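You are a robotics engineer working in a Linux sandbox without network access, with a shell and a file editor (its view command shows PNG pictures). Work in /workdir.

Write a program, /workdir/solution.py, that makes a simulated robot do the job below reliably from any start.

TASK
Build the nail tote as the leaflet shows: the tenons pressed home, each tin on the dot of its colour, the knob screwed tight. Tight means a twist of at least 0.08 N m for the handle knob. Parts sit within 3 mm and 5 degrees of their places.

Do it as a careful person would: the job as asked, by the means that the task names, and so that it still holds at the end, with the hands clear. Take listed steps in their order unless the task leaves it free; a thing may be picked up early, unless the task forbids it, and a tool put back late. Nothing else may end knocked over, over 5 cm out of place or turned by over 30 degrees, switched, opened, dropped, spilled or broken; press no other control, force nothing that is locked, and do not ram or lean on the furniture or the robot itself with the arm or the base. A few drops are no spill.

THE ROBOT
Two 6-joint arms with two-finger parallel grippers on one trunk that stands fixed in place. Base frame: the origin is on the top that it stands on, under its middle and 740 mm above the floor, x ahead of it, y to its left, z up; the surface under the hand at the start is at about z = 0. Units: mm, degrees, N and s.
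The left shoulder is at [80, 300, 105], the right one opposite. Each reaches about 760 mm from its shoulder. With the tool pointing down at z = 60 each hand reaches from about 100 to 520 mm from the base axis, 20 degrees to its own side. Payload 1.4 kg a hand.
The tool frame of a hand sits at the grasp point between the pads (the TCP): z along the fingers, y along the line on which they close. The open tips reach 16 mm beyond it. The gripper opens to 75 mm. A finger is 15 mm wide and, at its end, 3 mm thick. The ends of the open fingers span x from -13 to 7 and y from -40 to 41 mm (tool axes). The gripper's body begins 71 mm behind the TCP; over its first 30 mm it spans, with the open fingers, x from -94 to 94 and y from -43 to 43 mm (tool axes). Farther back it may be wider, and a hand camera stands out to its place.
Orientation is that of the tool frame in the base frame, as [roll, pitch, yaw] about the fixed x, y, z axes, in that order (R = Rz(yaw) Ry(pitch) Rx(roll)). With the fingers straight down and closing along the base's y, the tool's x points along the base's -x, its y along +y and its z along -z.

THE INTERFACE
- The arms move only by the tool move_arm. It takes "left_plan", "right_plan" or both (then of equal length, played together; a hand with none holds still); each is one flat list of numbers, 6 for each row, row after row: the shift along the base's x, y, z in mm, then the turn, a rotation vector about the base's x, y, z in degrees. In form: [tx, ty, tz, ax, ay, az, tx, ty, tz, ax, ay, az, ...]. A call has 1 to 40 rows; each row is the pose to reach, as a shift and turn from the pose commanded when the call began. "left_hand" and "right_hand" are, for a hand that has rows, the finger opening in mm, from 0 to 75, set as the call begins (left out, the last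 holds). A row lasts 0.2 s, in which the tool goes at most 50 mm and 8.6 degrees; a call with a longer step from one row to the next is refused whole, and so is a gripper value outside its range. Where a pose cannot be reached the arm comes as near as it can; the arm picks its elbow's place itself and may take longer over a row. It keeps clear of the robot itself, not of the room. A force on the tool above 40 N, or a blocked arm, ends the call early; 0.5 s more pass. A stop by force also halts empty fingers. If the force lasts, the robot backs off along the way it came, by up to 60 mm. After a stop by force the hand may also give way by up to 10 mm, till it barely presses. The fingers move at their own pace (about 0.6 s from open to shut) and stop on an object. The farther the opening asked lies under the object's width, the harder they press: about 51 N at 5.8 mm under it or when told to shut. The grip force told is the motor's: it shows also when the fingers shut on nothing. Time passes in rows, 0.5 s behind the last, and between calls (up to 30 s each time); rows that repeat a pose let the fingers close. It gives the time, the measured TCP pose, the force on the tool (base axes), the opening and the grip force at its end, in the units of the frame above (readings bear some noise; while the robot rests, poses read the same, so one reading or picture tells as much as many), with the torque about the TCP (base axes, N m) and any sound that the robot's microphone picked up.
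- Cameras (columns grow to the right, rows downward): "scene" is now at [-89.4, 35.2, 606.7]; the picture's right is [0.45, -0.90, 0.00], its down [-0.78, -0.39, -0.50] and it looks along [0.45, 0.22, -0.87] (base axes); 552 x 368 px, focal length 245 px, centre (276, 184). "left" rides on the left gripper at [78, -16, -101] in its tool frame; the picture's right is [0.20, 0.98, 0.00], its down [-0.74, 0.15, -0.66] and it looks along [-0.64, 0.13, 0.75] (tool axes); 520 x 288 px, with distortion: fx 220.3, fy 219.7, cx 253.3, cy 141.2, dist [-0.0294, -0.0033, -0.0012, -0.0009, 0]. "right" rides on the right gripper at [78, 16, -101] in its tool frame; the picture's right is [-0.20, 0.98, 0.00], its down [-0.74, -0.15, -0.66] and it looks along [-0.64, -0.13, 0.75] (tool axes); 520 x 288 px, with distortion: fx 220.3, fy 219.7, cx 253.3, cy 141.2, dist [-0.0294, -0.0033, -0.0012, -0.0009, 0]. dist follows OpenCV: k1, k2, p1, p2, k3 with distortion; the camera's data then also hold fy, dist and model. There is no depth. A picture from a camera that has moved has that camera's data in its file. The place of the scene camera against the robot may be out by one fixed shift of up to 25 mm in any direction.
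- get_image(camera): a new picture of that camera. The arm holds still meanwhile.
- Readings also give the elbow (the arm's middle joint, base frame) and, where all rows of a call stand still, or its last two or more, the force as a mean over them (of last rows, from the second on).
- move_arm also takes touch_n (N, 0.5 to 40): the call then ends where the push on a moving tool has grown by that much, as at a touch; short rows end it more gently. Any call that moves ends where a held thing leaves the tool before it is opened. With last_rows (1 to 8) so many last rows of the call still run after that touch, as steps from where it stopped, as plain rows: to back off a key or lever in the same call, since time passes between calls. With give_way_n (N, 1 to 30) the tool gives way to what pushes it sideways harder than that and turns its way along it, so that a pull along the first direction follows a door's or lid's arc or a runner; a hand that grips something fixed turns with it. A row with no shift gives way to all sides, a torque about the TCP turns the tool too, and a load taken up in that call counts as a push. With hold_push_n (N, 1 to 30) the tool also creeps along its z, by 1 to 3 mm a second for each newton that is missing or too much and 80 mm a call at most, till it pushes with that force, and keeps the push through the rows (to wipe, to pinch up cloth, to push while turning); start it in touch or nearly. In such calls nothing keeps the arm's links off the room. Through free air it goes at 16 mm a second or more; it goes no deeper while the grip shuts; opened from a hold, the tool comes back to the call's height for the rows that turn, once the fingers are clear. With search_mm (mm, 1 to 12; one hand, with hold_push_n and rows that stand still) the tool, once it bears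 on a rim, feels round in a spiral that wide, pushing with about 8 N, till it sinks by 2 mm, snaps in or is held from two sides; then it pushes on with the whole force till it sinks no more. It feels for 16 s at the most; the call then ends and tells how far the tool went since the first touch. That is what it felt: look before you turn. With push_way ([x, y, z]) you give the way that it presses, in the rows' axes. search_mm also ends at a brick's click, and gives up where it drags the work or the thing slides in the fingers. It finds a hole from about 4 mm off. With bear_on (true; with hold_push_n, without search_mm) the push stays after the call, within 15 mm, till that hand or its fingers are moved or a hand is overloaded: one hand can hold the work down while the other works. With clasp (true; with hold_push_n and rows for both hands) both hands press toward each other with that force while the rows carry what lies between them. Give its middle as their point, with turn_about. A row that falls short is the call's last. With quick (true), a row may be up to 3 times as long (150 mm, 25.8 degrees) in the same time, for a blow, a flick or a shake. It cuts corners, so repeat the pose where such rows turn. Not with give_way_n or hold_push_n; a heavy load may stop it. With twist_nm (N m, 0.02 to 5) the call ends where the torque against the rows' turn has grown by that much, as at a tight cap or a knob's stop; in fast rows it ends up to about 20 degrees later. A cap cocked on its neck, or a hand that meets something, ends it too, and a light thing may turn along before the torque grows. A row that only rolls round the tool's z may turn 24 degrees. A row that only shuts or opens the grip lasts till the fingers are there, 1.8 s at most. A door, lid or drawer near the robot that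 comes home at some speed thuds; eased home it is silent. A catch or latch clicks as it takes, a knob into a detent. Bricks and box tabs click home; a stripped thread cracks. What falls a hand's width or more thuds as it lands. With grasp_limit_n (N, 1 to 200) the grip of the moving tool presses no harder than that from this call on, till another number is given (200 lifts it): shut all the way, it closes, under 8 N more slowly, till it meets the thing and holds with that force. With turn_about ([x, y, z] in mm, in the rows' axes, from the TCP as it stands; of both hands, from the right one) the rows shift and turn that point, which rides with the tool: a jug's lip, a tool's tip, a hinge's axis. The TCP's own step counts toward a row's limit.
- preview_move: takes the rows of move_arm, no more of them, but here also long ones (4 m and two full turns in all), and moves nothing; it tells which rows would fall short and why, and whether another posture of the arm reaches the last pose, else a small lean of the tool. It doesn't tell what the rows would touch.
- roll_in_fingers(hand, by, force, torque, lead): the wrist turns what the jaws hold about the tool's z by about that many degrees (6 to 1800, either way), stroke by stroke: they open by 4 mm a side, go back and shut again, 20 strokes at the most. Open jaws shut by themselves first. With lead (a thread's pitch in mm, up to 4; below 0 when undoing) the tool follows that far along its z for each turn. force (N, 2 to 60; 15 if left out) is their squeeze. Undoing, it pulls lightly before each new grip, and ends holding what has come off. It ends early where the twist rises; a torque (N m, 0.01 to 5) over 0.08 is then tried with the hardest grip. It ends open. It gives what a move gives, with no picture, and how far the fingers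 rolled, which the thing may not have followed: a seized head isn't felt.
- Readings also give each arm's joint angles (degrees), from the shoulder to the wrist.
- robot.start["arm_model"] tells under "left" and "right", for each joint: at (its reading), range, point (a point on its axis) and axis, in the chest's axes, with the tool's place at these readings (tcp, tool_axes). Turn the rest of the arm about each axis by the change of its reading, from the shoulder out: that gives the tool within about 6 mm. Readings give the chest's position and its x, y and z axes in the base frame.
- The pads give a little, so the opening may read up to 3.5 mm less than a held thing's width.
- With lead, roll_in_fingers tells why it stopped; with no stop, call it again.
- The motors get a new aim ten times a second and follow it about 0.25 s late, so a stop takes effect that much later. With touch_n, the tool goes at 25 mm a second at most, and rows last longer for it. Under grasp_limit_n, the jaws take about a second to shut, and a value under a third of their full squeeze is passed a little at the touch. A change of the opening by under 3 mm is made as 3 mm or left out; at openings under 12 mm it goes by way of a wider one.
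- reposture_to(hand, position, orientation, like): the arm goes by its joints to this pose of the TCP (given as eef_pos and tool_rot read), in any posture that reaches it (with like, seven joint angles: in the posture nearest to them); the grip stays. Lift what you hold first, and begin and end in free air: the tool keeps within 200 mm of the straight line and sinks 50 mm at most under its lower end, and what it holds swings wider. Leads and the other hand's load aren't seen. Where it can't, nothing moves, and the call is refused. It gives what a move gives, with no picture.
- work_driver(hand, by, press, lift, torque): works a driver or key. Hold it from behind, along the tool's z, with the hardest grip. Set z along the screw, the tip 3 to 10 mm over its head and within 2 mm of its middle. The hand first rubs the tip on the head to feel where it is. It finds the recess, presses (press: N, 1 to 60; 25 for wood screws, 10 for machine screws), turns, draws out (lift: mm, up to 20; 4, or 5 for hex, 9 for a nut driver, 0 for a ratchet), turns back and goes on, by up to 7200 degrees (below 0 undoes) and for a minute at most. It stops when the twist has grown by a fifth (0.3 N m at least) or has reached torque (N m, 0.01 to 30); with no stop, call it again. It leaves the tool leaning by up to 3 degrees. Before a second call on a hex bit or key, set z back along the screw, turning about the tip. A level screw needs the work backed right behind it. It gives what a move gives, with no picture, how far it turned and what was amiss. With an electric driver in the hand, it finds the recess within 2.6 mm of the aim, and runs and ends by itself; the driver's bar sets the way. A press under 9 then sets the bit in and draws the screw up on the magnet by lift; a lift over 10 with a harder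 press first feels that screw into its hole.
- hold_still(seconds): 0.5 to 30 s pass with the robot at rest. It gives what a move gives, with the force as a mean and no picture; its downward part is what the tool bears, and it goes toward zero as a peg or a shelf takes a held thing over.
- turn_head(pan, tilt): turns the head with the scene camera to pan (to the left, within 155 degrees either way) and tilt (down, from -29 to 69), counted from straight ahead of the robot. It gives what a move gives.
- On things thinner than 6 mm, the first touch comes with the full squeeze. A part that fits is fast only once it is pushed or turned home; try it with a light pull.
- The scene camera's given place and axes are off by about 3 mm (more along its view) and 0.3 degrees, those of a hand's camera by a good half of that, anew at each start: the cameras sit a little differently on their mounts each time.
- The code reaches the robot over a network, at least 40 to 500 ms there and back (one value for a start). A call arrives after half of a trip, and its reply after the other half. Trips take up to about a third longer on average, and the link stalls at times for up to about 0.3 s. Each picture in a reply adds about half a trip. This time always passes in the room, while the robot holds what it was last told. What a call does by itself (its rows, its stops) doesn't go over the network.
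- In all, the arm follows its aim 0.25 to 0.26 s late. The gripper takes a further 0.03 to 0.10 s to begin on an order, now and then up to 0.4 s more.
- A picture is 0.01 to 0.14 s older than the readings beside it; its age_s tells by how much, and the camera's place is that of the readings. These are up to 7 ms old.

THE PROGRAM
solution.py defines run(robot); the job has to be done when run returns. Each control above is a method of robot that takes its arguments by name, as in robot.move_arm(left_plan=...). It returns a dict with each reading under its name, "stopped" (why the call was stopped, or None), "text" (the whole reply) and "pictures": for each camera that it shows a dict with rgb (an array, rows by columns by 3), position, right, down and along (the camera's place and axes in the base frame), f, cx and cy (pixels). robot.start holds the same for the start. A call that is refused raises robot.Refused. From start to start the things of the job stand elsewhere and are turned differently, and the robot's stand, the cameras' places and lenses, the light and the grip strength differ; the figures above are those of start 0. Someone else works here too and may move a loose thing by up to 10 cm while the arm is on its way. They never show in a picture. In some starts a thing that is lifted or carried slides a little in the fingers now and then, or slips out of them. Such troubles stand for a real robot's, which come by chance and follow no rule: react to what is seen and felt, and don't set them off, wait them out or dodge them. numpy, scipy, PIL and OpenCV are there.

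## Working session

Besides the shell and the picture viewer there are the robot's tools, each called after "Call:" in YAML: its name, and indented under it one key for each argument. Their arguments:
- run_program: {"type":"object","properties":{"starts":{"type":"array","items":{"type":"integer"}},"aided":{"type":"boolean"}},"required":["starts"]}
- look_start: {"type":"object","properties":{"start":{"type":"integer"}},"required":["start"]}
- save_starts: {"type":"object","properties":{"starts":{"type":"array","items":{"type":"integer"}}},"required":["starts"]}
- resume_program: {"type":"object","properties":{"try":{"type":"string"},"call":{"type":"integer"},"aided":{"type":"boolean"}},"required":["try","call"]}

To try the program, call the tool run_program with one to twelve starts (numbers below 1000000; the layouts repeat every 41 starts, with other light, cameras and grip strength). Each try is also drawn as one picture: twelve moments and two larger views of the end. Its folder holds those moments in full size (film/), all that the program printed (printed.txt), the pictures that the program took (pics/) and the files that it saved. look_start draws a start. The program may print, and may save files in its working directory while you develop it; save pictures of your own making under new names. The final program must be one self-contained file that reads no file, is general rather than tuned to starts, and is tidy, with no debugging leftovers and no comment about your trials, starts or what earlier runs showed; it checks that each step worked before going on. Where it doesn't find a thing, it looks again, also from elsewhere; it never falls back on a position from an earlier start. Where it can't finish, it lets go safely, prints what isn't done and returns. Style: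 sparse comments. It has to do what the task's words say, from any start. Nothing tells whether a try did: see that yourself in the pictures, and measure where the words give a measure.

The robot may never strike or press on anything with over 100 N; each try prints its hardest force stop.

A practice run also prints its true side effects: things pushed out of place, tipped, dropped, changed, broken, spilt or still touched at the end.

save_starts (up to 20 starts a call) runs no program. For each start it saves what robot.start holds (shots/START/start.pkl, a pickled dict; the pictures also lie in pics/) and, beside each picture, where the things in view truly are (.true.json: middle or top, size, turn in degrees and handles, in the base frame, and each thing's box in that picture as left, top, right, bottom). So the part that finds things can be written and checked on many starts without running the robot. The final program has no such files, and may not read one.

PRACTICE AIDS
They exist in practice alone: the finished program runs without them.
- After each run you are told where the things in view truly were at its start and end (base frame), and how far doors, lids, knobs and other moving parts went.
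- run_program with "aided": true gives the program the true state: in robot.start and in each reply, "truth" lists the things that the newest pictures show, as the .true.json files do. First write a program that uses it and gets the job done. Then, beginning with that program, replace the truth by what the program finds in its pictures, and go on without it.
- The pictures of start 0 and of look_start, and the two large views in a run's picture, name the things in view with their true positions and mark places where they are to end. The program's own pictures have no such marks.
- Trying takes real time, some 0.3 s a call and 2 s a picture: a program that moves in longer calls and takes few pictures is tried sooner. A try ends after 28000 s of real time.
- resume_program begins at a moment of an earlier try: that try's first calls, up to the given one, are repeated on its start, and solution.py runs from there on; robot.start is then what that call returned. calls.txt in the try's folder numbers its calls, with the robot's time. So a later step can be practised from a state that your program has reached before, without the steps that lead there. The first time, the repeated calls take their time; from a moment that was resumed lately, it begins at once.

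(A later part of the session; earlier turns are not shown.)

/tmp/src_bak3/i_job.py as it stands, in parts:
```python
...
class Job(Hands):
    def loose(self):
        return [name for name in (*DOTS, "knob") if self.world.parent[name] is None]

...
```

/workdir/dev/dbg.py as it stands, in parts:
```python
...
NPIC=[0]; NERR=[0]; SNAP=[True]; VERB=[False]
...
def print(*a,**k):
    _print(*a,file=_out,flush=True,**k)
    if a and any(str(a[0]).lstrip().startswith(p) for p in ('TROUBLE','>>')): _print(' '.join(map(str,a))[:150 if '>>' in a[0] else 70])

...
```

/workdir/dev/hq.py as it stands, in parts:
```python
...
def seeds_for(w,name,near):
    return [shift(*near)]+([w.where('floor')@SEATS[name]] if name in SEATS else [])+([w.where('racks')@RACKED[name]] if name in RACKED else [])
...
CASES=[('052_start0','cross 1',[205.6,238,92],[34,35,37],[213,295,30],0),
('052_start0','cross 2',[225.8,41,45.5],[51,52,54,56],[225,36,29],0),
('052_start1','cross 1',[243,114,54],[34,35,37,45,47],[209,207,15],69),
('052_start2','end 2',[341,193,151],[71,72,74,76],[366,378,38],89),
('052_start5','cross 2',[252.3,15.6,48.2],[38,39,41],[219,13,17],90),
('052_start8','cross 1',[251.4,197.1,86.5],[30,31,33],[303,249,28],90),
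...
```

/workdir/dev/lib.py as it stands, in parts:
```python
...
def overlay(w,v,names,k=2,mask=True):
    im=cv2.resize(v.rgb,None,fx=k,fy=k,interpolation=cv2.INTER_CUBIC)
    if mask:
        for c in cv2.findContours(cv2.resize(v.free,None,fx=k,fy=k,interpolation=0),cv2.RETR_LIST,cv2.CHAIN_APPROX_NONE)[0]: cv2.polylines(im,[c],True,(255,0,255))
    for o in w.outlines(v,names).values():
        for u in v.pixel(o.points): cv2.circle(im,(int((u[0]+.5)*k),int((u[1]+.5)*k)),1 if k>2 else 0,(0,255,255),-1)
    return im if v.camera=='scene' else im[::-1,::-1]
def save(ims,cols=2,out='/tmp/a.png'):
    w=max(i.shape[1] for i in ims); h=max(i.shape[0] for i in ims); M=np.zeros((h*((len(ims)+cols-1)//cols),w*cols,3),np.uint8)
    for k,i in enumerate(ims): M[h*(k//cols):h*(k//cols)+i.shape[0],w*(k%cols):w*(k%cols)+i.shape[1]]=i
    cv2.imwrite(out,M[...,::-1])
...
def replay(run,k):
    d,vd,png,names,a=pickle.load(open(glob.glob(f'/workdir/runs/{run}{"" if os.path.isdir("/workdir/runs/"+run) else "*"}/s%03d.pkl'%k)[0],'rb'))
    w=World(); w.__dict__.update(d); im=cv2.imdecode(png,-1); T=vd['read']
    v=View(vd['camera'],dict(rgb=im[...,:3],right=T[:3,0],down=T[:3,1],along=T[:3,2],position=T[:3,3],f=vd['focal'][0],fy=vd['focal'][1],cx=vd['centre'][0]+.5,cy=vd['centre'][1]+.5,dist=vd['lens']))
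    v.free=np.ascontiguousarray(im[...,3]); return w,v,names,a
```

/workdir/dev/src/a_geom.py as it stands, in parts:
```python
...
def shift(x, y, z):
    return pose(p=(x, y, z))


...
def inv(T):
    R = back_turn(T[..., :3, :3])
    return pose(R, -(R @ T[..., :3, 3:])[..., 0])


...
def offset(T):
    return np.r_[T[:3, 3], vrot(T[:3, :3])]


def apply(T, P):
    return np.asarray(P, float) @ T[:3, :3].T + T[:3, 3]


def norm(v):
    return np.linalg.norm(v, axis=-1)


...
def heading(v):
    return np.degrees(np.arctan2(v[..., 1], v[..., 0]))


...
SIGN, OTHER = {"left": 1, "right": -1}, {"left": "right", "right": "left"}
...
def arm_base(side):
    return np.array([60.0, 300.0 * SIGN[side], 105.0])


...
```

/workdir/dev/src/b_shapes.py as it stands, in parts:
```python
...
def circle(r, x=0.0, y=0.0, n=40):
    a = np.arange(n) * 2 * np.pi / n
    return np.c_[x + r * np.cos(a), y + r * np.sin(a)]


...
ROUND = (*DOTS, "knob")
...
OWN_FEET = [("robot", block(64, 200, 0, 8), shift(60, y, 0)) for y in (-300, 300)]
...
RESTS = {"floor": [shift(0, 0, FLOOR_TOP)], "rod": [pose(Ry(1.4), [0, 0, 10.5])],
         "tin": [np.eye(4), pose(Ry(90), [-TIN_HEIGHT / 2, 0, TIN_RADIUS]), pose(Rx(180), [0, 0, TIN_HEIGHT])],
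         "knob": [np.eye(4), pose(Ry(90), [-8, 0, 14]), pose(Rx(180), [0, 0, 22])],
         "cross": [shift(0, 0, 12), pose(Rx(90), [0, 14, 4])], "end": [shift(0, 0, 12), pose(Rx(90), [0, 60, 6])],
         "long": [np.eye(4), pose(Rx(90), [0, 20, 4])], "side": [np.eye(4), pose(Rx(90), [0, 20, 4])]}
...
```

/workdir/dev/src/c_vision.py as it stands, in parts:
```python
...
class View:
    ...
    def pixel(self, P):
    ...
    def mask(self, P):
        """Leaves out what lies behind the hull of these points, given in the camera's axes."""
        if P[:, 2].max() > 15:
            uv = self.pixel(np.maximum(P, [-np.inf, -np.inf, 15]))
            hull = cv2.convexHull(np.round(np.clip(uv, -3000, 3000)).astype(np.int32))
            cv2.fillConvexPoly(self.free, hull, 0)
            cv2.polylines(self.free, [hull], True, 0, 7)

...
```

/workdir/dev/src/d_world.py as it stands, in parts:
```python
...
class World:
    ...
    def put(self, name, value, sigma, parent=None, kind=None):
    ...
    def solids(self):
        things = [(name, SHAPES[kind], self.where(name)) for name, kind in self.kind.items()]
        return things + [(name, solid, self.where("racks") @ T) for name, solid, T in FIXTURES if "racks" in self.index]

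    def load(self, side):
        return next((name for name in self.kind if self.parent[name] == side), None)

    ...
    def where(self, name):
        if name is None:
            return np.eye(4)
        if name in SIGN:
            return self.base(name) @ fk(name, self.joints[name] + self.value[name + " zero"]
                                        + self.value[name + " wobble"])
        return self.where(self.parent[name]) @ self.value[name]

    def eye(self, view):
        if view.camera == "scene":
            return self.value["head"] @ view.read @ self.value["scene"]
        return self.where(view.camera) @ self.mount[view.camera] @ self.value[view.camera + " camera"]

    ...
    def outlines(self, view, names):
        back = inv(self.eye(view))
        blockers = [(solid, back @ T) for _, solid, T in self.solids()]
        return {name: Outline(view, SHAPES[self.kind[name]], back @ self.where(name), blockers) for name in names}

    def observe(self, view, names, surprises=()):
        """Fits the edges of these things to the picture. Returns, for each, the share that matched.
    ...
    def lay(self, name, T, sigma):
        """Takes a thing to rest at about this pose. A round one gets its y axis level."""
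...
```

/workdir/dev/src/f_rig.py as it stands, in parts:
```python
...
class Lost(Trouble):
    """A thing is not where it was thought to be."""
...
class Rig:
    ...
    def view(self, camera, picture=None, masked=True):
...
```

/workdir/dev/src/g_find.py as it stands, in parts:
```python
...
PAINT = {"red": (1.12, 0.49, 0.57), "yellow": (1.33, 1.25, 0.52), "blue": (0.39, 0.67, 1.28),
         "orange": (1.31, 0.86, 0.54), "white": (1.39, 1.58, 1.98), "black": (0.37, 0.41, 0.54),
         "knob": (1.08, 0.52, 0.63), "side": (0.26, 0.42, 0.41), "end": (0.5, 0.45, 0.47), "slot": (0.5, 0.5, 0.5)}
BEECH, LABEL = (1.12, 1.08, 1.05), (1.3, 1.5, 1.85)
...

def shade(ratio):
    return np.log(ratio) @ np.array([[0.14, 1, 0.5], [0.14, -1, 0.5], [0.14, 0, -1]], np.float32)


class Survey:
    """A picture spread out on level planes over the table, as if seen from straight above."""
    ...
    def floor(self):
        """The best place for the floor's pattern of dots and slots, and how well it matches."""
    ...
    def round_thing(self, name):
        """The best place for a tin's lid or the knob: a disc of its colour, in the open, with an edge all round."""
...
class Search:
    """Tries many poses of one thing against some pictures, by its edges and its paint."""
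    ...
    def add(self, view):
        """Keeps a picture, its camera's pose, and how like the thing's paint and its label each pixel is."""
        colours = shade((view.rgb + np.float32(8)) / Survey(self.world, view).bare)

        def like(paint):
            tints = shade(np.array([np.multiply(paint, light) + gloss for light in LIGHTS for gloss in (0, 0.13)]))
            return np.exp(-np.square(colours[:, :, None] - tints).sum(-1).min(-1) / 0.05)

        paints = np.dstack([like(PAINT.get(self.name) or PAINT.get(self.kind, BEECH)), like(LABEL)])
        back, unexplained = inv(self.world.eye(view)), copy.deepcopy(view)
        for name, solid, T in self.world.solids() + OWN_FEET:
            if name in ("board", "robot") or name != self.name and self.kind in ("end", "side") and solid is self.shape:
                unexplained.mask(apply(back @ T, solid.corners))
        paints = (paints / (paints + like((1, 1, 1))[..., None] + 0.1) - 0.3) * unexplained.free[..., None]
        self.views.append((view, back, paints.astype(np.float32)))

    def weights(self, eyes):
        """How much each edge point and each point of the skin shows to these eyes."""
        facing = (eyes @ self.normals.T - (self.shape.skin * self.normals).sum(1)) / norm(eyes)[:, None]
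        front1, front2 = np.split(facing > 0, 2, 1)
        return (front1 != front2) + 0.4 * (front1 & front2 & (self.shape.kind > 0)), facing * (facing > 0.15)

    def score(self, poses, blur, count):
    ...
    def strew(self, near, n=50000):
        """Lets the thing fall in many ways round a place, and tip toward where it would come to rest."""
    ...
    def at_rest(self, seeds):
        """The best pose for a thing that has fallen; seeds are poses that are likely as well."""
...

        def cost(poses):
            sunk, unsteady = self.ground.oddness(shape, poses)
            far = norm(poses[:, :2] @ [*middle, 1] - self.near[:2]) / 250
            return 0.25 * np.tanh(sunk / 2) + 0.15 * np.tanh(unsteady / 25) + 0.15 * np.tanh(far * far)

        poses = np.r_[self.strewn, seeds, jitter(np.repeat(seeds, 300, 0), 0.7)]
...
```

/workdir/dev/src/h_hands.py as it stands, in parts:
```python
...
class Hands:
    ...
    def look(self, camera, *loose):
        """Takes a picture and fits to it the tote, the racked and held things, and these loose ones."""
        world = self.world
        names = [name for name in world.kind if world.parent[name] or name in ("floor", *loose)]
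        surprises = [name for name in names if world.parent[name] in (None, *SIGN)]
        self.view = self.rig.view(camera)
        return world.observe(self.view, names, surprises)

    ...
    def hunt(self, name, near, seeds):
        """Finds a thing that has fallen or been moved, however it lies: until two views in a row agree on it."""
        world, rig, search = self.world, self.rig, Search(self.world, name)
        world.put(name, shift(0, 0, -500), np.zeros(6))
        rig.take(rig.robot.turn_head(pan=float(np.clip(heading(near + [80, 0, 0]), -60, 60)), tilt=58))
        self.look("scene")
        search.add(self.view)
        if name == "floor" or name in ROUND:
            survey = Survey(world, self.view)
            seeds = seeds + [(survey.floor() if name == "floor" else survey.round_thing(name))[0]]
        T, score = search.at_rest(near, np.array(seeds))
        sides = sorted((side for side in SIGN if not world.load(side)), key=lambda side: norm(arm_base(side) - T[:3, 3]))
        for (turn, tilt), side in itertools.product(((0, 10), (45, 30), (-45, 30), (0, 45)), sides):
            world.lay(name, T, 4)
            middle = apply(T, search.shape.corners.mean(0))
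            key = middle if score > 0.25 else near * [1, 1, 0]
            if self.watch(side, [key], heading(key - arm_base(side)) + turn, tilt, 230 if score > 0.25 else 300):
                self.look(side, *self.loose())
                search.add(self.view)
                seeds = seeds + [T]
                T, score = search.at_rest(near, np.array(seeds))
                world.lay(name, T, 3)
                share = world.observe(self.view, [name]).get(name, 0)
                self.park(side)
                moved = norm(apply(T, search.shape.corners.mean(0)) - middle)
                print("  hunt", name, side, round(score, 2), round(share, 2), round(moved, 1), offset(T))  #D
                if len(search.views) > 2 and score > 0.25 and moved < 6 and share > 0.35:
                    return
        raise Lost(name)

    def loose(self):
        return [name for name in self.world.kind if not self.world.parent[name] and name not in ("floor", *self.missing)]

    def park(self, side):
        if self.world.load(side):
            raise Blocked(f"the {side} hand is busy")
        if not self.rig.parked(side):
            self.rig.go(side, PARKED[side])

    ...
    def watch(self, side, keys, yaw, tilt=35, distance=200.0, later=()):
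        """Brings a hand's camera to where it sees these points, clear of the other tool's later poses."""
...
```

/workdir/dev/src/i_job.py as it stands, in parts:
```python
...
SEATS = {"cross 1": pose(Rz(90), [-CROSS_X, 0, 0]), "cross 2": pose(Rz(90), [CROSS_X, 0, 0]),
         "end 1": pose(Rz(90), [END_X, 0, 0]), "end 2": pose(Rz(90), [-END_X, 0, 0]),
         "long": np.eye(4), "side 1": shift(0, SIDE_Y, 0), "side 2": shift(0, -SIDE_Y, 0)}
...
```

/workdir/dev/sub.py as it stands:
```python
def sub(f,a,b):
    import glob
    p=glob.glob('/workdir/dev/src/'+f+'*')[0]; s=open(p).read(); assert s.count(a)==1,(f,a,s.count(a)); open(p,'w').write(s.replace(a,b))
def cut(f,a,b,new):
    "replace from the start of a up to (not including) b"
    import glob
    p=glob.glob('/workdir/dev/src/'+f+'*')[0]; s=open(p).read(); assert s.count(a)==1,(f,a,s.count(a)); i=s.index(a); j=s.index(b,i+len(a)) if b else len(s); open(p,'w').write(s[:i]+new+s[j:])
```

```bash
cd /workdir/dev; cat > _e.py <<'EOF'
from sub import *
cut('g_find','''        paints = np.dstack([like(PAINT''','''    def weights(self, eyes)''','''        paints = np.dstack([like(paint_of(self.name)), like(LABEL)])
        back, coloured, edged = inv(self.world.eye(view)), copy.deepcopy(view), copy.deepcopy(view)
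        for name, solid, T in self.world.solids() + OWN_FEET:
            if name in ("board", "robot") or name in known and paint_of(name) == paint_of(self.name):
                coloured.mask(apply(back @ T, solid.corners))
        for outline in self.world.outlines(view, known).values():
            for uv in view.pixel(outline.points):
                cv2.circle(edged.free, np.round(uv).astype(int).tolist(), 2, 0, -1)
        edged.slopes = {}
        paints = (paints / (paints + like((1, 1, 1))[..., None] + 0.1) - 0.3) * coloured.free[..., None]
        self.views.append((edged, back, paints.astype(np.float32)))

''')
sub('g_find','''        """Keeps a picture, its camera's pose, and how like the thing's paint and its label each pixel is."""
''','''        """Keeps a picture without what other things explain, and how like the paint and the label each pixel is."""
        known = [name for name in self.world.kind if name != self.name]
''')
sub('g_find','''def shade(ratio):''','''def paint_of(name):
    return PAINT.get(name.split()[0], None if name == "floor" else BEECH) or (1.15, 1.15, 1.15)


def shade(ratio):''')
sub('g_find','''            return 0.25 * np.tanh(sunk / 2) + 0.15 * np.tanh(unsteady / 25) + 0.15 * np.tanh(far * far)
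''','''            slant = abs(slopes(poses)[:, None] - slopes(np.array(RESTS[self.kind] * 2) @ flips)).min(1)
            return np.tanh([sunk / 2, unsteady / 25, far * far, slant / 4]).T @ [0.25, 0.15, 0.15, 0.04]
''')
sub('g_find','''        def cost(poses):
            sunk, unsteady''','''        def slopes(poses):
            return np.degrees(np.arcsin(np.minimum(abs((poses @ shape.frame)[:, 2, 2]), 1)))

        def cost(poses):
            sunk, unsteady''')
sub('g_find','''slopes(np.array(RESTS[self.kind] * 2) @ flips)''','''slopes(np.array(RESTS[self.kind]))''')
EOF
python3 _e.py; time OMP_NUM_THREADS=1 OPENBLAS_NUM_THREADS=1 python3 hq.py
```

```text
0 052_start0 cross 1 (t0) s 0.32 e 13 t 41 | l 0.40 e  5 t  3 | r 0.39 e  1 t  0 share 0.71 25s
1 052_start0 cross 2 (t0) s 0.26 e358 t 36 | l 0.25 e390 t 36 | r 0.15 e 43 t  0 | l 0.14 e 43 t  0 share 0.57 38s
2 052_start1 cross 1 (t69) s 0.27 e 18 t 26 | l 0.20 e 15 t 19 | r 0.30 e  4 t 69 | l 0.31 e  3 t 69 share 0.49 38s
3 052_start2 end 2 (t89) s 0.23 e102 t 54 | l 0.32 e  2 t 90 | r 0.23 e  2 t 90 | l 0.15 e  7 t 90 share 0.00 45s
4 052_start5 cross 2 (t90) s 0.29 e  1 t 90 | l 0.35 e  2 t 90 | r 0.42 e  1 t 90 share 0.65 24s
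5 052_start8 cross 1 (t90) s 0.40 e  2 t 90 | l 0.51 e  1 t 90 | r 0.53 e  1 t 90 share 0.61 25s
6 052_start10 cross 1 (t90) s 0.39 e  3 t 90 | l 0.45 e  1 t 90 | r 0.44 e  1 t 90 share 0.62 24s
7 049_start4 white (t90) s 0.67 e  3 t 90 share 0.44 7s
8 049_start6 black (t0) s 0.58 e  1 t  0 | l 0.41 e  1 t  0 share 0.00 16s
9 049_start16 side 2 (t93) s 0.65 e  4 t 97 | l 0.74 e  2 t 93 | r 0.71 e  3 t 94 share 0.46 28s
10 042_start11 blue (t0) s 0.53 e 11 t  0 | l 0.55 e 16 t  0 | l 0.45 e 16 t  0 share 0.60 28s
11 042_start12 orange (t0) s 0.51 e 13 t  0 | l 0.65 e 14 t  0 | l 0.40 e 14 t  0 share 0.00 29s
12 046_start20 red (t0) s 0.47 e  8 t  0 | l 0.63 e  8 t  0 | l 0.65 e  8 t  0 share 0.57 30s
13 046_start4 end 2 (t90) s 0.33 e  9 t 90 | l 0.39 e  9 t 90 | l 0.34 e  9 t 90 share 0.49 30s
14 047_start16 floor (t0) s 0.96 e 12 t  0 | l 0.94 e 13 t  0 | l 0.89 e 13 t  0 share 0.73 46s
15 047_start16 floor (t0) s 0.97 e 12 t  0 | l 0.95 e 12 t  0 | l 0.90 e 13 t  0 share 0.74 47s
16 047_start25 end 1 (t90) s 0.48 e 22 t 90 | l 0.50 e  8 t 90 | l 0.54 e  8 t 90 share 0.66 31s
real	4m22.860s
user	8m4.673s
sys	0m14.243s
```

```bash
cd /workdir/dev; grep -n "cross 2\|TROUBLE\|LOST\|found" ../runs/052_start0/log.txt | head -20; cat > q48.py <<'EOF'
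from lib import *
import hq
run,name,near,pics,mid,tilt=hq.CASES[1]; S=None; ims=[]
for k in pics:
    w,v,names,_=replay(run,k); w.put(name,shift(0,0,-500),np.zeros(6)); w.observe(v,[n for n in names if n!=name])
    if S is None: S=Search(w,name); S.strew(np.array(near)); seeds=hq.seeds_for(w,name,near)
    S.world=w; S.add(v); T,s=S.at_rest(np.array(seeds)); seeds.append(T)
    print(offset(inv(w.where('floor'))@T),s,offset(inv(w.where('floor'))@w.where('cross 1')),w.parent['cross 1'],[S.score(np.array([w.where('floor')@SEATS[name]@shift(0,0,z)]),1.,110)[0].round(2) for z in (0,4,8,12)])
    w.lay(name,T,3); ims.append(overlay(w,v,[name,'cross 1'],1.4 if 0 else 1,False))
save([cv2.resize(i,None,fx=1.4,fy=1.2) for i in ims],2)
EOF
python3 q48.py
```

```text
47:  TROUBLE the cross 1 is not where it was 32 [('fit_panel', 2053), ('insert_panel', 2076), ('go', 1643), ('go', 1124)]
48:>> LOST cross 1 left t 128.8 [205.6 238.   92.   -4.3  -6.   -0.2]
57:>> found cross 1 [213.4 295.2  29.6] tilt 1 t 173 [-0.4  1.8  0.4] 0
73:== CK cross 2 call 125 pic 47 t 236.8
76:  pick cross 2 left [ -1.5   0.4 -22.6] [ 0.7 -1.   0.3] [ 0.7 -1.   0.3] 13.5
78:  TROUBLE the cross 2 is not where it was 49 [('fit_panel', 2053), ('insert_panel', 2076), ('go', 1640), ('go', 1124)]
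79:>> LOST cross 2 left t 256.9 [225.8  41.   45.5   0.1   0.5   0.1]
84:  hunt cross 2 left 0.3 0.48 41.8 [328.   78.4  55.4 -58.1  -0.9  70. ]
87:  hunt cross 2 right 0.36 0.76 101.8 [225.   96.8  17.4  -0.2  -1.   -1.7]
90:  hunt cross 2 left 0.3 0.43 0.7 [226.   96.8  17.9   0.6  -3.3  -3.4]
91:>> found cross 2 [224.2  98.7  33.3] tilt 4 t 320 [-2.2  5.3 -5.3] 0
94:  pick cross 2 left [  1.2  -0.2 -22.8] [1.8 0.2 1. ] [1.9 1.  0. ] 15.7
106:  press cross 2 32 0
107:  TROUBLE the tenon of the cross 2 does not snap home 66 [('fit_panel', 2057)]
110:  press cross 2 32 0
111:  TROUBLE the tenon of the cross 2 does not snap home 68 [('fit_panel', 2057)]
114:  press cross 2 32 0
115:  TROUBLE the tenon of the cross 2 does not snap home 70 [('fit_panel', 2057)]
118:  press cross 2 32 0
119:  TROUBLE the tenon of the cross 2 does not snap home 72 [('fit_panel', 2057)]
[ 377.65  100.65    2.61  -15.01   52.75 -166.48] 0.2580012413039049 [-31.04  -0.02  -0.03  -0.02  -0.04  90.18] floor [np.float64(0.09), np.float64(0.09), np.float64(0.08), np.float64(0.08)]
[ 413.86  100.01    3.98   -2.16   56.07 -170.4 ] 0.2461976192783108 [-31.04  -0.08  -0.12  -0.01  -0.03  90.19] floor [np.float64(0.07), np.float64(0.07), np.float64(0.05), np.float64(0.04)]
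[ 24.95 -39.55  10.77   0.06   0.13 -88.73] 0.15326277699264343 [-31.11  -0.11  -0.11   0.19   0.17  90.25] floor [np.float64(0.02), np.float64(0.01), np.float64(0.01), np.float64(0.02)]
[ 25.84 -39.4   10.64   0.05   0.12 -87.72] 0.14290870104200015 [-31.13  -0.11  -0.13   0.17   0.14  90.21] floor [np.float64(0.02), np.float64(0.01), np.float64(0.0), np.float64(0.01)]
```

View /tmp/a.png

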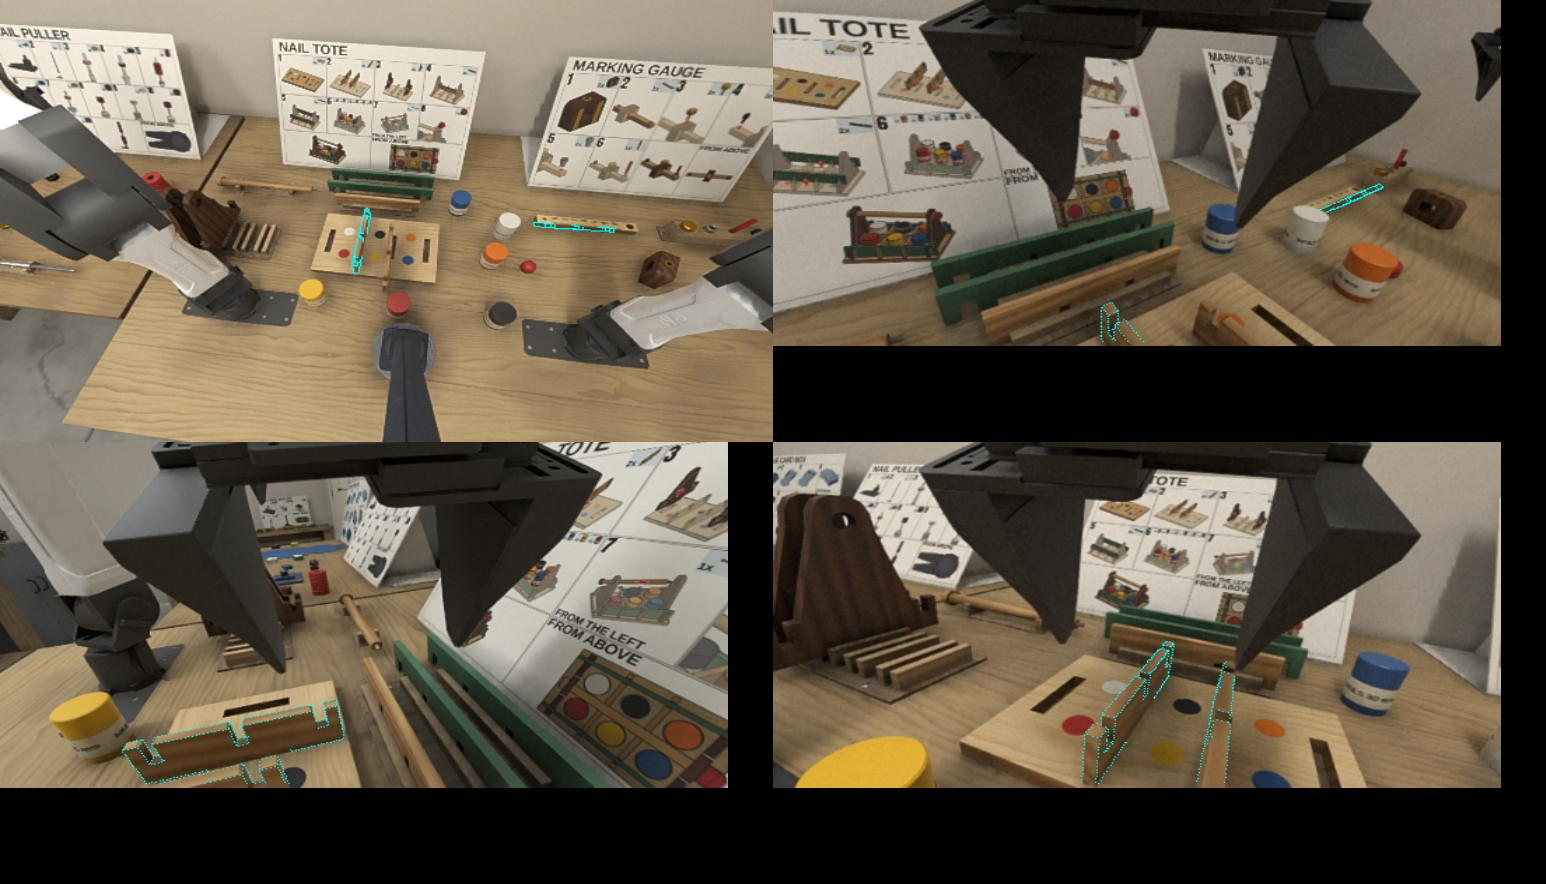

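```bash
cd /workdir/dev; cat > _e.py <<'EOF'
from sub import *
sub('g_find','''            if name in ("board", "robot") or name in known and paint_of(name) == paint_of(self.name):''',
'''            if name in ("board", "robot", "other kit") or name in known and paint_of(name) == paint_of(self.name):''')
sub('g_find','''self.near[:2]) / 250''','''self.near[:2]) / 220''')
sub('g_find','''[0.25, 0.15, 0.15, 0.04]''','''[0.25, 0.15, 0.2, 0.04]''')
cut('h_hands','''        search.add(self.view)
        if name == "floor" or name in ROUND:''','''    def loose(self):''','''        search.add(self.view)
        search.strew(near)
        if name == "floor" or name in ROUND:
            survey = Survey(world, self.view)
            seeds = seeds + [(survey.floor() if name == "floor" else survey.round_thing(name))[0]]
        T, score = search.at_rest(np.array(seeds))
        sides = sorted((side for side in SIGN if not world.load(side)), key=lambda side: norm(arm_base(side) - T[:3, 3]))
        for (turn, tilt), side in itertools.product(((0, 10), (45, 30), (-45, 30), (0, 45), (70, 15), (-70, 15)), sides):
            world.lay(name, T, 4)
            middle = apply(T, search.shape.corners.mean(0))
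            likely = score > (0.3 if len(search.views) == 1 else 0.12)
            key = middle if likely else near * [1, 1, 0]
            if self.watch(side, [key], heading(key - arm_base(side)) + turn, tilt, 230 if likely else 300):
                self.look(side, *(other for other in self.loose() if other != name))
                search.add(self.view)
                seeds = seeds + [T]
                T, score = search.at_rest(np.array(seeds))
                world.lay(name, T, 3)
                share = world.observe(self.view, [name]).get(name, 0)
                self.park(side)
                moved = norm(apply(T, search.shape.corners.mean(0)) - middle)
                print("  hunt", name, side, NPIC[0], round(score, 2), round(share, 2), round(moved, 1), offset(T))  #D
                if len(search.views) > 2 and score > 0.12 and moved < 6 and share > 0.35:
                    return
        raise Lost(name)

''')
EOF
python3 _e.py; cat src/i_job.py
```

```text
# ---------------------------------------------------------------- the job

SEATS = {"cross 1": pose(Rz(90), [-CROSS_X, 0, 0]), "cross 2": pose(Rz(90), [CROSS_X, 0, 0]),
         "end 1": pose(Rz(90), [END_X, 0, 0]), "end 2": pose(Rz(90), [-END_X, 0, 0]),
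         "long": np.eye(4), "side 1": shift(0, SIDE_Y, 0), "side 2": shift(0, -SIDE_Y, 0)}
MOUTH = {"cross": 12, "end": 12, "long": 40, "side": 40}
LOWEST = {"cross": 0, "end": 0, "long": 13, "side": 0}


class Job(Hands):
    def work_place(self):
        """A pose for the floor that both arms work well at, clear of the racks and of as many tins as can be."""
        world, floor = self.world, SHAPES["floor"]
        room = Room(world, "left", without=("right", "floor", *self.loose()))
        places = [pose(Rz(-90), [x, y, FLOOR_TOP]) for x in range(225, 271, 5) for y in range(45, 101, 5)]
        return min(places, key=lambda T: 30 * max(0, 22 - room.spare(apply(T, floor.bulk)).min())
                   + 25 * len(self.in_the_way(T)) + norm(T[:2, 3] - [250, 70]))

    def in_the_way(self, T):
        floor = SHAPES["floor"]
        return [name for name in self.loose() if floor.distance(apply(inv(T), self.world.where(name)[:3, 3])) < 42]

    def set_floor(self):
        world, place = self.world, self.work_place()
        error = offset(inv(place) @ world.where("floor"))
        if not world.parent["floor"] and norm(error[:3]) < 12 and norm(error[3:]) < 5:
            return
        for name in [world.load(side) for side in SIGN if world.load(side) not in (None, "floor")] + self.in_the_way(place):
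            if not self.move_aside(name, place):
                raise Trouble(f"the {name} is in the floor's way")
        grasps = [Grasp(down(yaw, tilt), [0, 0, 7 + tilt / 8], 54, (2.5, 2.5), 20, tilt / 5)
                  for yaw in (90, 270) for tilt in (0, 10, 20)]
        plan = self.plan("floor", grasps, STILL, place, STILL, (75, 75))
        self.pick("floor", plan, 75)
        self.put_down("floor", plan, place, 75)

    def plan_tin(self, name):
        goal = self.world.where("floor") @ shift(*DOTS[name], 0)
        if self.world.parent[name] == "floor":
            return self.plan(name, round_grasps("tin", room=5.5), TURNS, goal, TURNS, (0, 0))
        return self.plan(name, round_grasps("tin"), TURNS, goal, TURNS, (65, 68))

    def set_tin(self, name):
        if self.world.parent[name] != "floor":
            self.place_tin(name)

    def place_tin(self, name):
        """Carries a tin to its dot, or shifts it there within its compartment."""
        world, rig = self.world, self.rig
        if world.parent[name] != "floor":
            self.make_handy(name, lambda: self.plan_tin(name))
        plan = self.plan_tin(name)
        side, seat = plan.side, shift(*DOTS[name], 0) @ plan.turn_to
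        print("  tin", side, round(plan.ease, 1), plan.grasp.cost * 15)  #D
        if world.parent[name] == "floor":
            self.pick(name, plan, 4)
        else:
            self.pick(name, plan, 65)
            self.go(side, self.tool_for(name, raised(seat, 68)))
            self.lower_tin(name, side, seat)
        for _ in range(4):
            self.look(side)
            foot = world.value[name][:3, 3]
            if rig.settle(side, self.tool_for(name, raised(seat, 1.5)), 1.0, foot, (1, 1, 0.35, 0.3, 0.3, 0.02), 3):
                break
        b = offset(inv(seat) @ self.in_tote(name))  #D
        world.put(name, shift(*self.in_tote(name)[:2, 3], 0), [1.5, 1.5, 0.1, 0.1, 0.1, 0], "floor")
        self.release(side)
        self.look(side)
        print("  set", b, world.value[name][:2, 3] - DOTS[name])  #D

    def lower_tin(self, name, side, seat):
        """Lowers a tin between the dividers; where one holds it up, it is set right again."""
        world, rig = self.world, self.rig
        self.look(side)
        for tried in range(5):
            rig.line(side, self.tool_for(name, raised(seat, 47)), 8)
            self.look(side)
            foot = world.value[name][:3, 3]
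            rig.settle(side, self.tool_for(name, raised(seat, 46)), 1.2, foot, (1, 1, 0.2, 0.5, 0.5, 0.1), 3)
            rig.line(side, self.tool_for(name, raised(seat, 26)), 6)
            if self.in_tote(name)[2, 3] < 33:
                rig.line(side, self.tool_for(name, raised(seat, 6)), 8)
                self.look(side)
                return rig.line(side, self.tool_for(name, raised(seat, 1.5)), 4)
            print("  held up", offset(inv(seat) @ self.in_tote(name)))  #D
            world.unsettle(name, 2.0)
            if tried % 2:
                rig.line(side, self.tool_for(name, raised(seat, 68)), 12)
                self.inspect(side)
        raise Trouble(f"the {name} tin is held up")

    def check_tins(self):
        """Looks at all tins from both hands, and shifts those that are off their dots."""
        for limit in (1.7, 2.0, 2.3, 2.6):
            self.measure_tins()
            wrong = [name for name in DOTS if self.off_dot(name) > limit]
            if not wrong:
                return
            for name in wrong:
                self.place_tin(name)
        raise Trouble("not all tins are on their dots")

    def measure_tins(self):
        world = self.world
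        for name in DOTS:
            self.set_tin(name)
            world.doubt(name, [1.5, 1.5, 0, 0, 0, 0])
        for side in SIGN:
            self.park(OTHER[side])
            for x in (-30, 30):
                lids = [[x + dx, y, TIN_HEIGHT] for dx in (-32, 32) for y in (-29, 29)]
                self.watch(side, apply(world.where("floor"), lids), -x * SIGN[side] - 30 * SIGN[side], 20, 190)
                self.look(side)
        print("  tins", *[world.value[name][:2, 3] - DOTS[name] for name in DOTS])  #D

    def off_dot(self, name):
        return norm(self.in_tote(name)[:2, 3] - DOTS[name])

    def panel_goal(self, name):
        """Where the fingers let a panel go, and how far above that it has to be brought."""
        kind = self.world.kind[name]
        return raised(self.world.where("floor") @ SEATS[name], LOWEST[kind]), MOUTH[kind] + 12 - LOWEST[kind]

    def plan_panel(self, name):
        goal, lift = self.panel_goal(name)
        return self.plan(name, panel_grasps(self.world.kind[name]), HALF_TURNS, goal, HALF_TURNS, (30, lift), ("left", "right"))

    def right_panel(self, name):
        """For a panel that no hand can take to its place as it lies: one hand passes it to the other."""
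        floor = self.world.where("floor")

        def planner():
            return self.plan_hand_over(name, *self.panel_goal(name))

        plan = planner()
        if plan.ease < 1 and self.move_aside(name, floor, planner, 3, rest=1):
            plan = planner()
        if plan.ease >= 1:
            self.hand_over(name, plan)
        elif not self.move_aside(name, floor, lambda: self.plan_panel(name), 2) and name in self.loose():
            raise Lost(name)

    def tool_for(self, name, T):
        """The tool pose that brings a held thing to a pose in the tote's frame."""
        return self.world.where("floor") @ T @ inv(self.world.value[name])

    def in_tote(self, name):
        return inv(self.world.where("floor")) @ self.world.where(name)

    def fit_panel(self, name):
        world, tenon = self.world, MOUTH[self.world.kind[name]] < 20
        if world.parent[name] != "floor":
            self.snaps = self.rig.snaps
            self.insert_panel(name)
        if tenon or self.lift_of(name) > 1.5:
            self.press_home(name)
        if tenon and self.rig.snaps == self.snaps:
            raise Trouble(f"the tenon of the {name} does not snap home")
        if not tenon and self.lift_of(name) > 2.5:
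            raise Trouble(f"the {name} does not go down")
        seat = max(SEATS[name] @ HALF_TURNS, key=lambda T: T[:, 0] @ world.value[name][:, 0])
        world.put(name, seat, [0.2, 0.2, 0.3, 0.4, 0.2, 0.3], "floor")

    def lift_of(self, name):
        """How far the higher end of a board stands above its seat."""
        return apply(self.in_tote(name), [[-60, 0, 0], [60, 0, 0]])[:, 2].max()

    def insert_panel(self, name):
        world = self.world
        if self.plan_panel(name).ease < 0:
            self.right_panel(name)
        kind, plan = world.kind[name], self.plan_panel(name)
        if plan.ease < 0:
            raise Blocked(f"no hand can bring the {name} to its place")
        side, seat, mouth = plan.side, SEATS[name] @ plan.turn_to, MOUTH[kind]
        self.pick(name, plan, 30 if world.parent[name] else 50)
        self.go(side, self.tool_for(name, raised(seat, mouth + 22) @ pose(Rz(35 * (kind == "long")))))
        keys = apply(world.where("floor") @ seat, [[x, 0, mouth - 8] for x in (-60, -30, 0, 30, 60)])
        later = [self.tool_for(name, raised(seat, height)) for height in (mouth + 5, 0)]
        self.watch(OTHER[side], keys, (75 if mouth < 20 else 45) * SIGN[side], later=later)
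        world.unsettle(name, 1.0)
        self.look_both(side)
        if not (self.enter_tenon if mouth < 20 else self.enter_notches)(name, side, seat):
            raise Trouble(f"the {name} does not go in")
        left = 0 if mouth < 20 else max(self.in_tote(name)[2, 3], 0) / 2
        world.put(name, raised(seat, left), [0.2, 0.2, 0.8 + left, 0.4, 0.4 + left / 4, 0.3], "floor")
        self.release(plan.side)
        world.unsettle("floor", 1.5)
        self.look_both(side)
        print("  lift", self.lift_of(name))  #D

    def enter_tenon(self, name, side, seat):
        """Dips one corner of the tenon into the slot, pushes it into the slot's corner and rights the panel."""
        world, rig, half = self.world, self.rig, THICK[self.world.kind[name]] / 2
        room = Room(world, side, without=(name, "floor"), loaded=False)

        def tipped(signs, along, across, height, nod, lean):
            corner = np.array([30, half, -12]) * signs
            T = pose(Ry(nod * signs[0]) @ Rx(-lean * signs[1]), np.array([30 - along, half - across, height]) * signs)
            return self.tool_for(name, seat @ T @ shift(*-corner))

        inset = 1 + 0.45 * half
        stages = [(0, (4, inset, 4, 6, 8), (0, 0, 0)), (3, (4, inset, -0.8, 6, 8), (0, 0, -2)),
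                  (3, (4, 0, -2, 6, 8), (0, 2.6, -2)), (4, (4, 0, -2.5, 6, 0), (0, 1, -1)),
                  (3, (0, 0, -3, 6, 0), (1.3, 0, -0.5)), (5, (0, 0, -8, 0, 0), (1.3, 0, -3)),
                  (3, (0, 0, -11, 0, 0), (0, 0, -4))]
        grip = inv(world.value[name])[0, 3]
        corners = sorted((-min(room.ease(tipped((a, b, 1), *stages[0][1])), 8) - a * grip / 30, (a, b, 1))
                         for a in (1, -1) for b in (1, -1))
        corners = [signs for cost, signs in corners if cost < 0] or [corners[0][1]]
        for _, signs in zip(range(7), itertools.cycle(corners)):
            corner = np.array([30, half, -12]) * signs
            rig.line(side, tipped(signs, 4, inset, 7, 6, 8), 12)
            self.look_both(side)
            tip = apply(world.value[name], corner)
            rig.settle(side, tipped(signs, *stages[0][1]), 1.3, tip, (0.7, 0.7, 0.5, 0.5, 0.5, 1), 3)
            axes = (world.where("floor") @ seat)[:3, :3] * signs
            log = []  #D
            for k, ((_, a, push_a), (rows, b, push_b)) in enumerate(zip(stages, stages[1:])):
                shares = (np.arange(rows) + 1)[:, None] / rows
                rig.guide(side, [tipped(signs, *v) for v in a + shares * np.subtract(b, a)],
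                          (push_a + shares * np.subtract(push_b, push_a)) @ axes.T, tip)
                depth = -apply(self.in_tote(name), corner)[2]
                log.append(depth)  #D
                if k == 2 and depth < 1.0:
                    break
            rig.relax(side)
            print("  tenon", signs, np.array(log), offset(inv(seat) @ self.in_tote(name)))  #D
            if self.in_tote(name)[2, 3] < 5.5:
                return True
            rig.line(side, raised(world.where(side), 8 + max(depth, 0)), 8)
            world.unsettle("floor", 1.5)
            world.unsettle(name, 1.0)
        return False

    def enter_notches(self, name, side, seat):
        """Lowers a board into its notches; where it is held up, it is set right again and wriggled."""
        world, rig, lowest = self.world, self.rig, LOWEST[self.world.kind[name]]
        hover = 44
        for _ in range(7):
            rig.line(side, self.tool_for(name, raised(seat, hover)), 10)
            self.look_both(side)
            middle = world.value[name][:3, 3]
            rig.settle(side, self.tool_for(name, raised(seat, hover)), 0.8, middle, (1, 1, 0.2, 0.5, 0.5, 1.5), 4)
            log = [offset(inv(seat) @ self.in_tote(name))]  #D
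            for goal in (33, 13, -2):
                if max(goal, lowest - 2) < hover - 4:
                    rig.line(side, self.tool_for(name, raised(seat, max(goal, lowest - 2))), 6)
                    if self.in_tote(name)[2, 3] > max(goal, lowest - 2) + 4:
                        break
            height = self.in_tote(name)[2, 3]
            print("  notch", log[0], offset(inv(seat) @ self.in_tote(name)))  #D
            if height < lowest + 3.5:
                return True
            hover = height + 4
            world.unsettle("floor", 0.7)
            world.unsettle(name, 1.0)
        return False

    def press_home(self, name):
        """Presses on the middle of a panel's top edge; with a tenon, until that snaps."""
        world, rig, tall = self.world, self.rig, self.world.kind[name] == "end"
        opening, tenon = 6 if tall else 24, MOUTH[world.kind[name]] < 20
        grasps = [Grasp(down(yaw, tilt), UP * (154 if tall else 40) - 16 * down(yaw, tilt)[:, 2], opening, (0, 0),
                        14, tilt / 10) for yaw in (range(0, 360, 15) if tall else (90, 270)) for tilt in (0, 10, 20, 30)]
        plan = self.plan(name, grasps, STILL, world.where(name), STILL, (14, 14), ("left", "right"))
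        side = plan.side
        self.go(side, raised(world.where(name) @ plan.grasp.G, 15 if tenon else 25), opening=opening)
        self.look(side)
        T = world.where(name) @ plan.grasp.G
        rig.settle(side, raised(T, 15), 1.2, TIPS, tries=3)
        rig.line(side, raised(T, -3 - world.value[name][2, 3]), 8)
        for force in (12, 17, 22, 27, 32) if tenon else (8,):
            rig.press(side, -force * UP, TIPS, 3)
            if rig.snaps > self.snaps:
                break
        rig.relax(side)
        rig.line(side, raised(T, 15), 12)
        print("  press", name, force, rig.snaps - self.snaps)  #D
        if not tenon:
            world.value[name][2, 3] = 0
            world.doubt(name, [0, 0, 3, 0, 1, 0])
            self.look_both(side)
```

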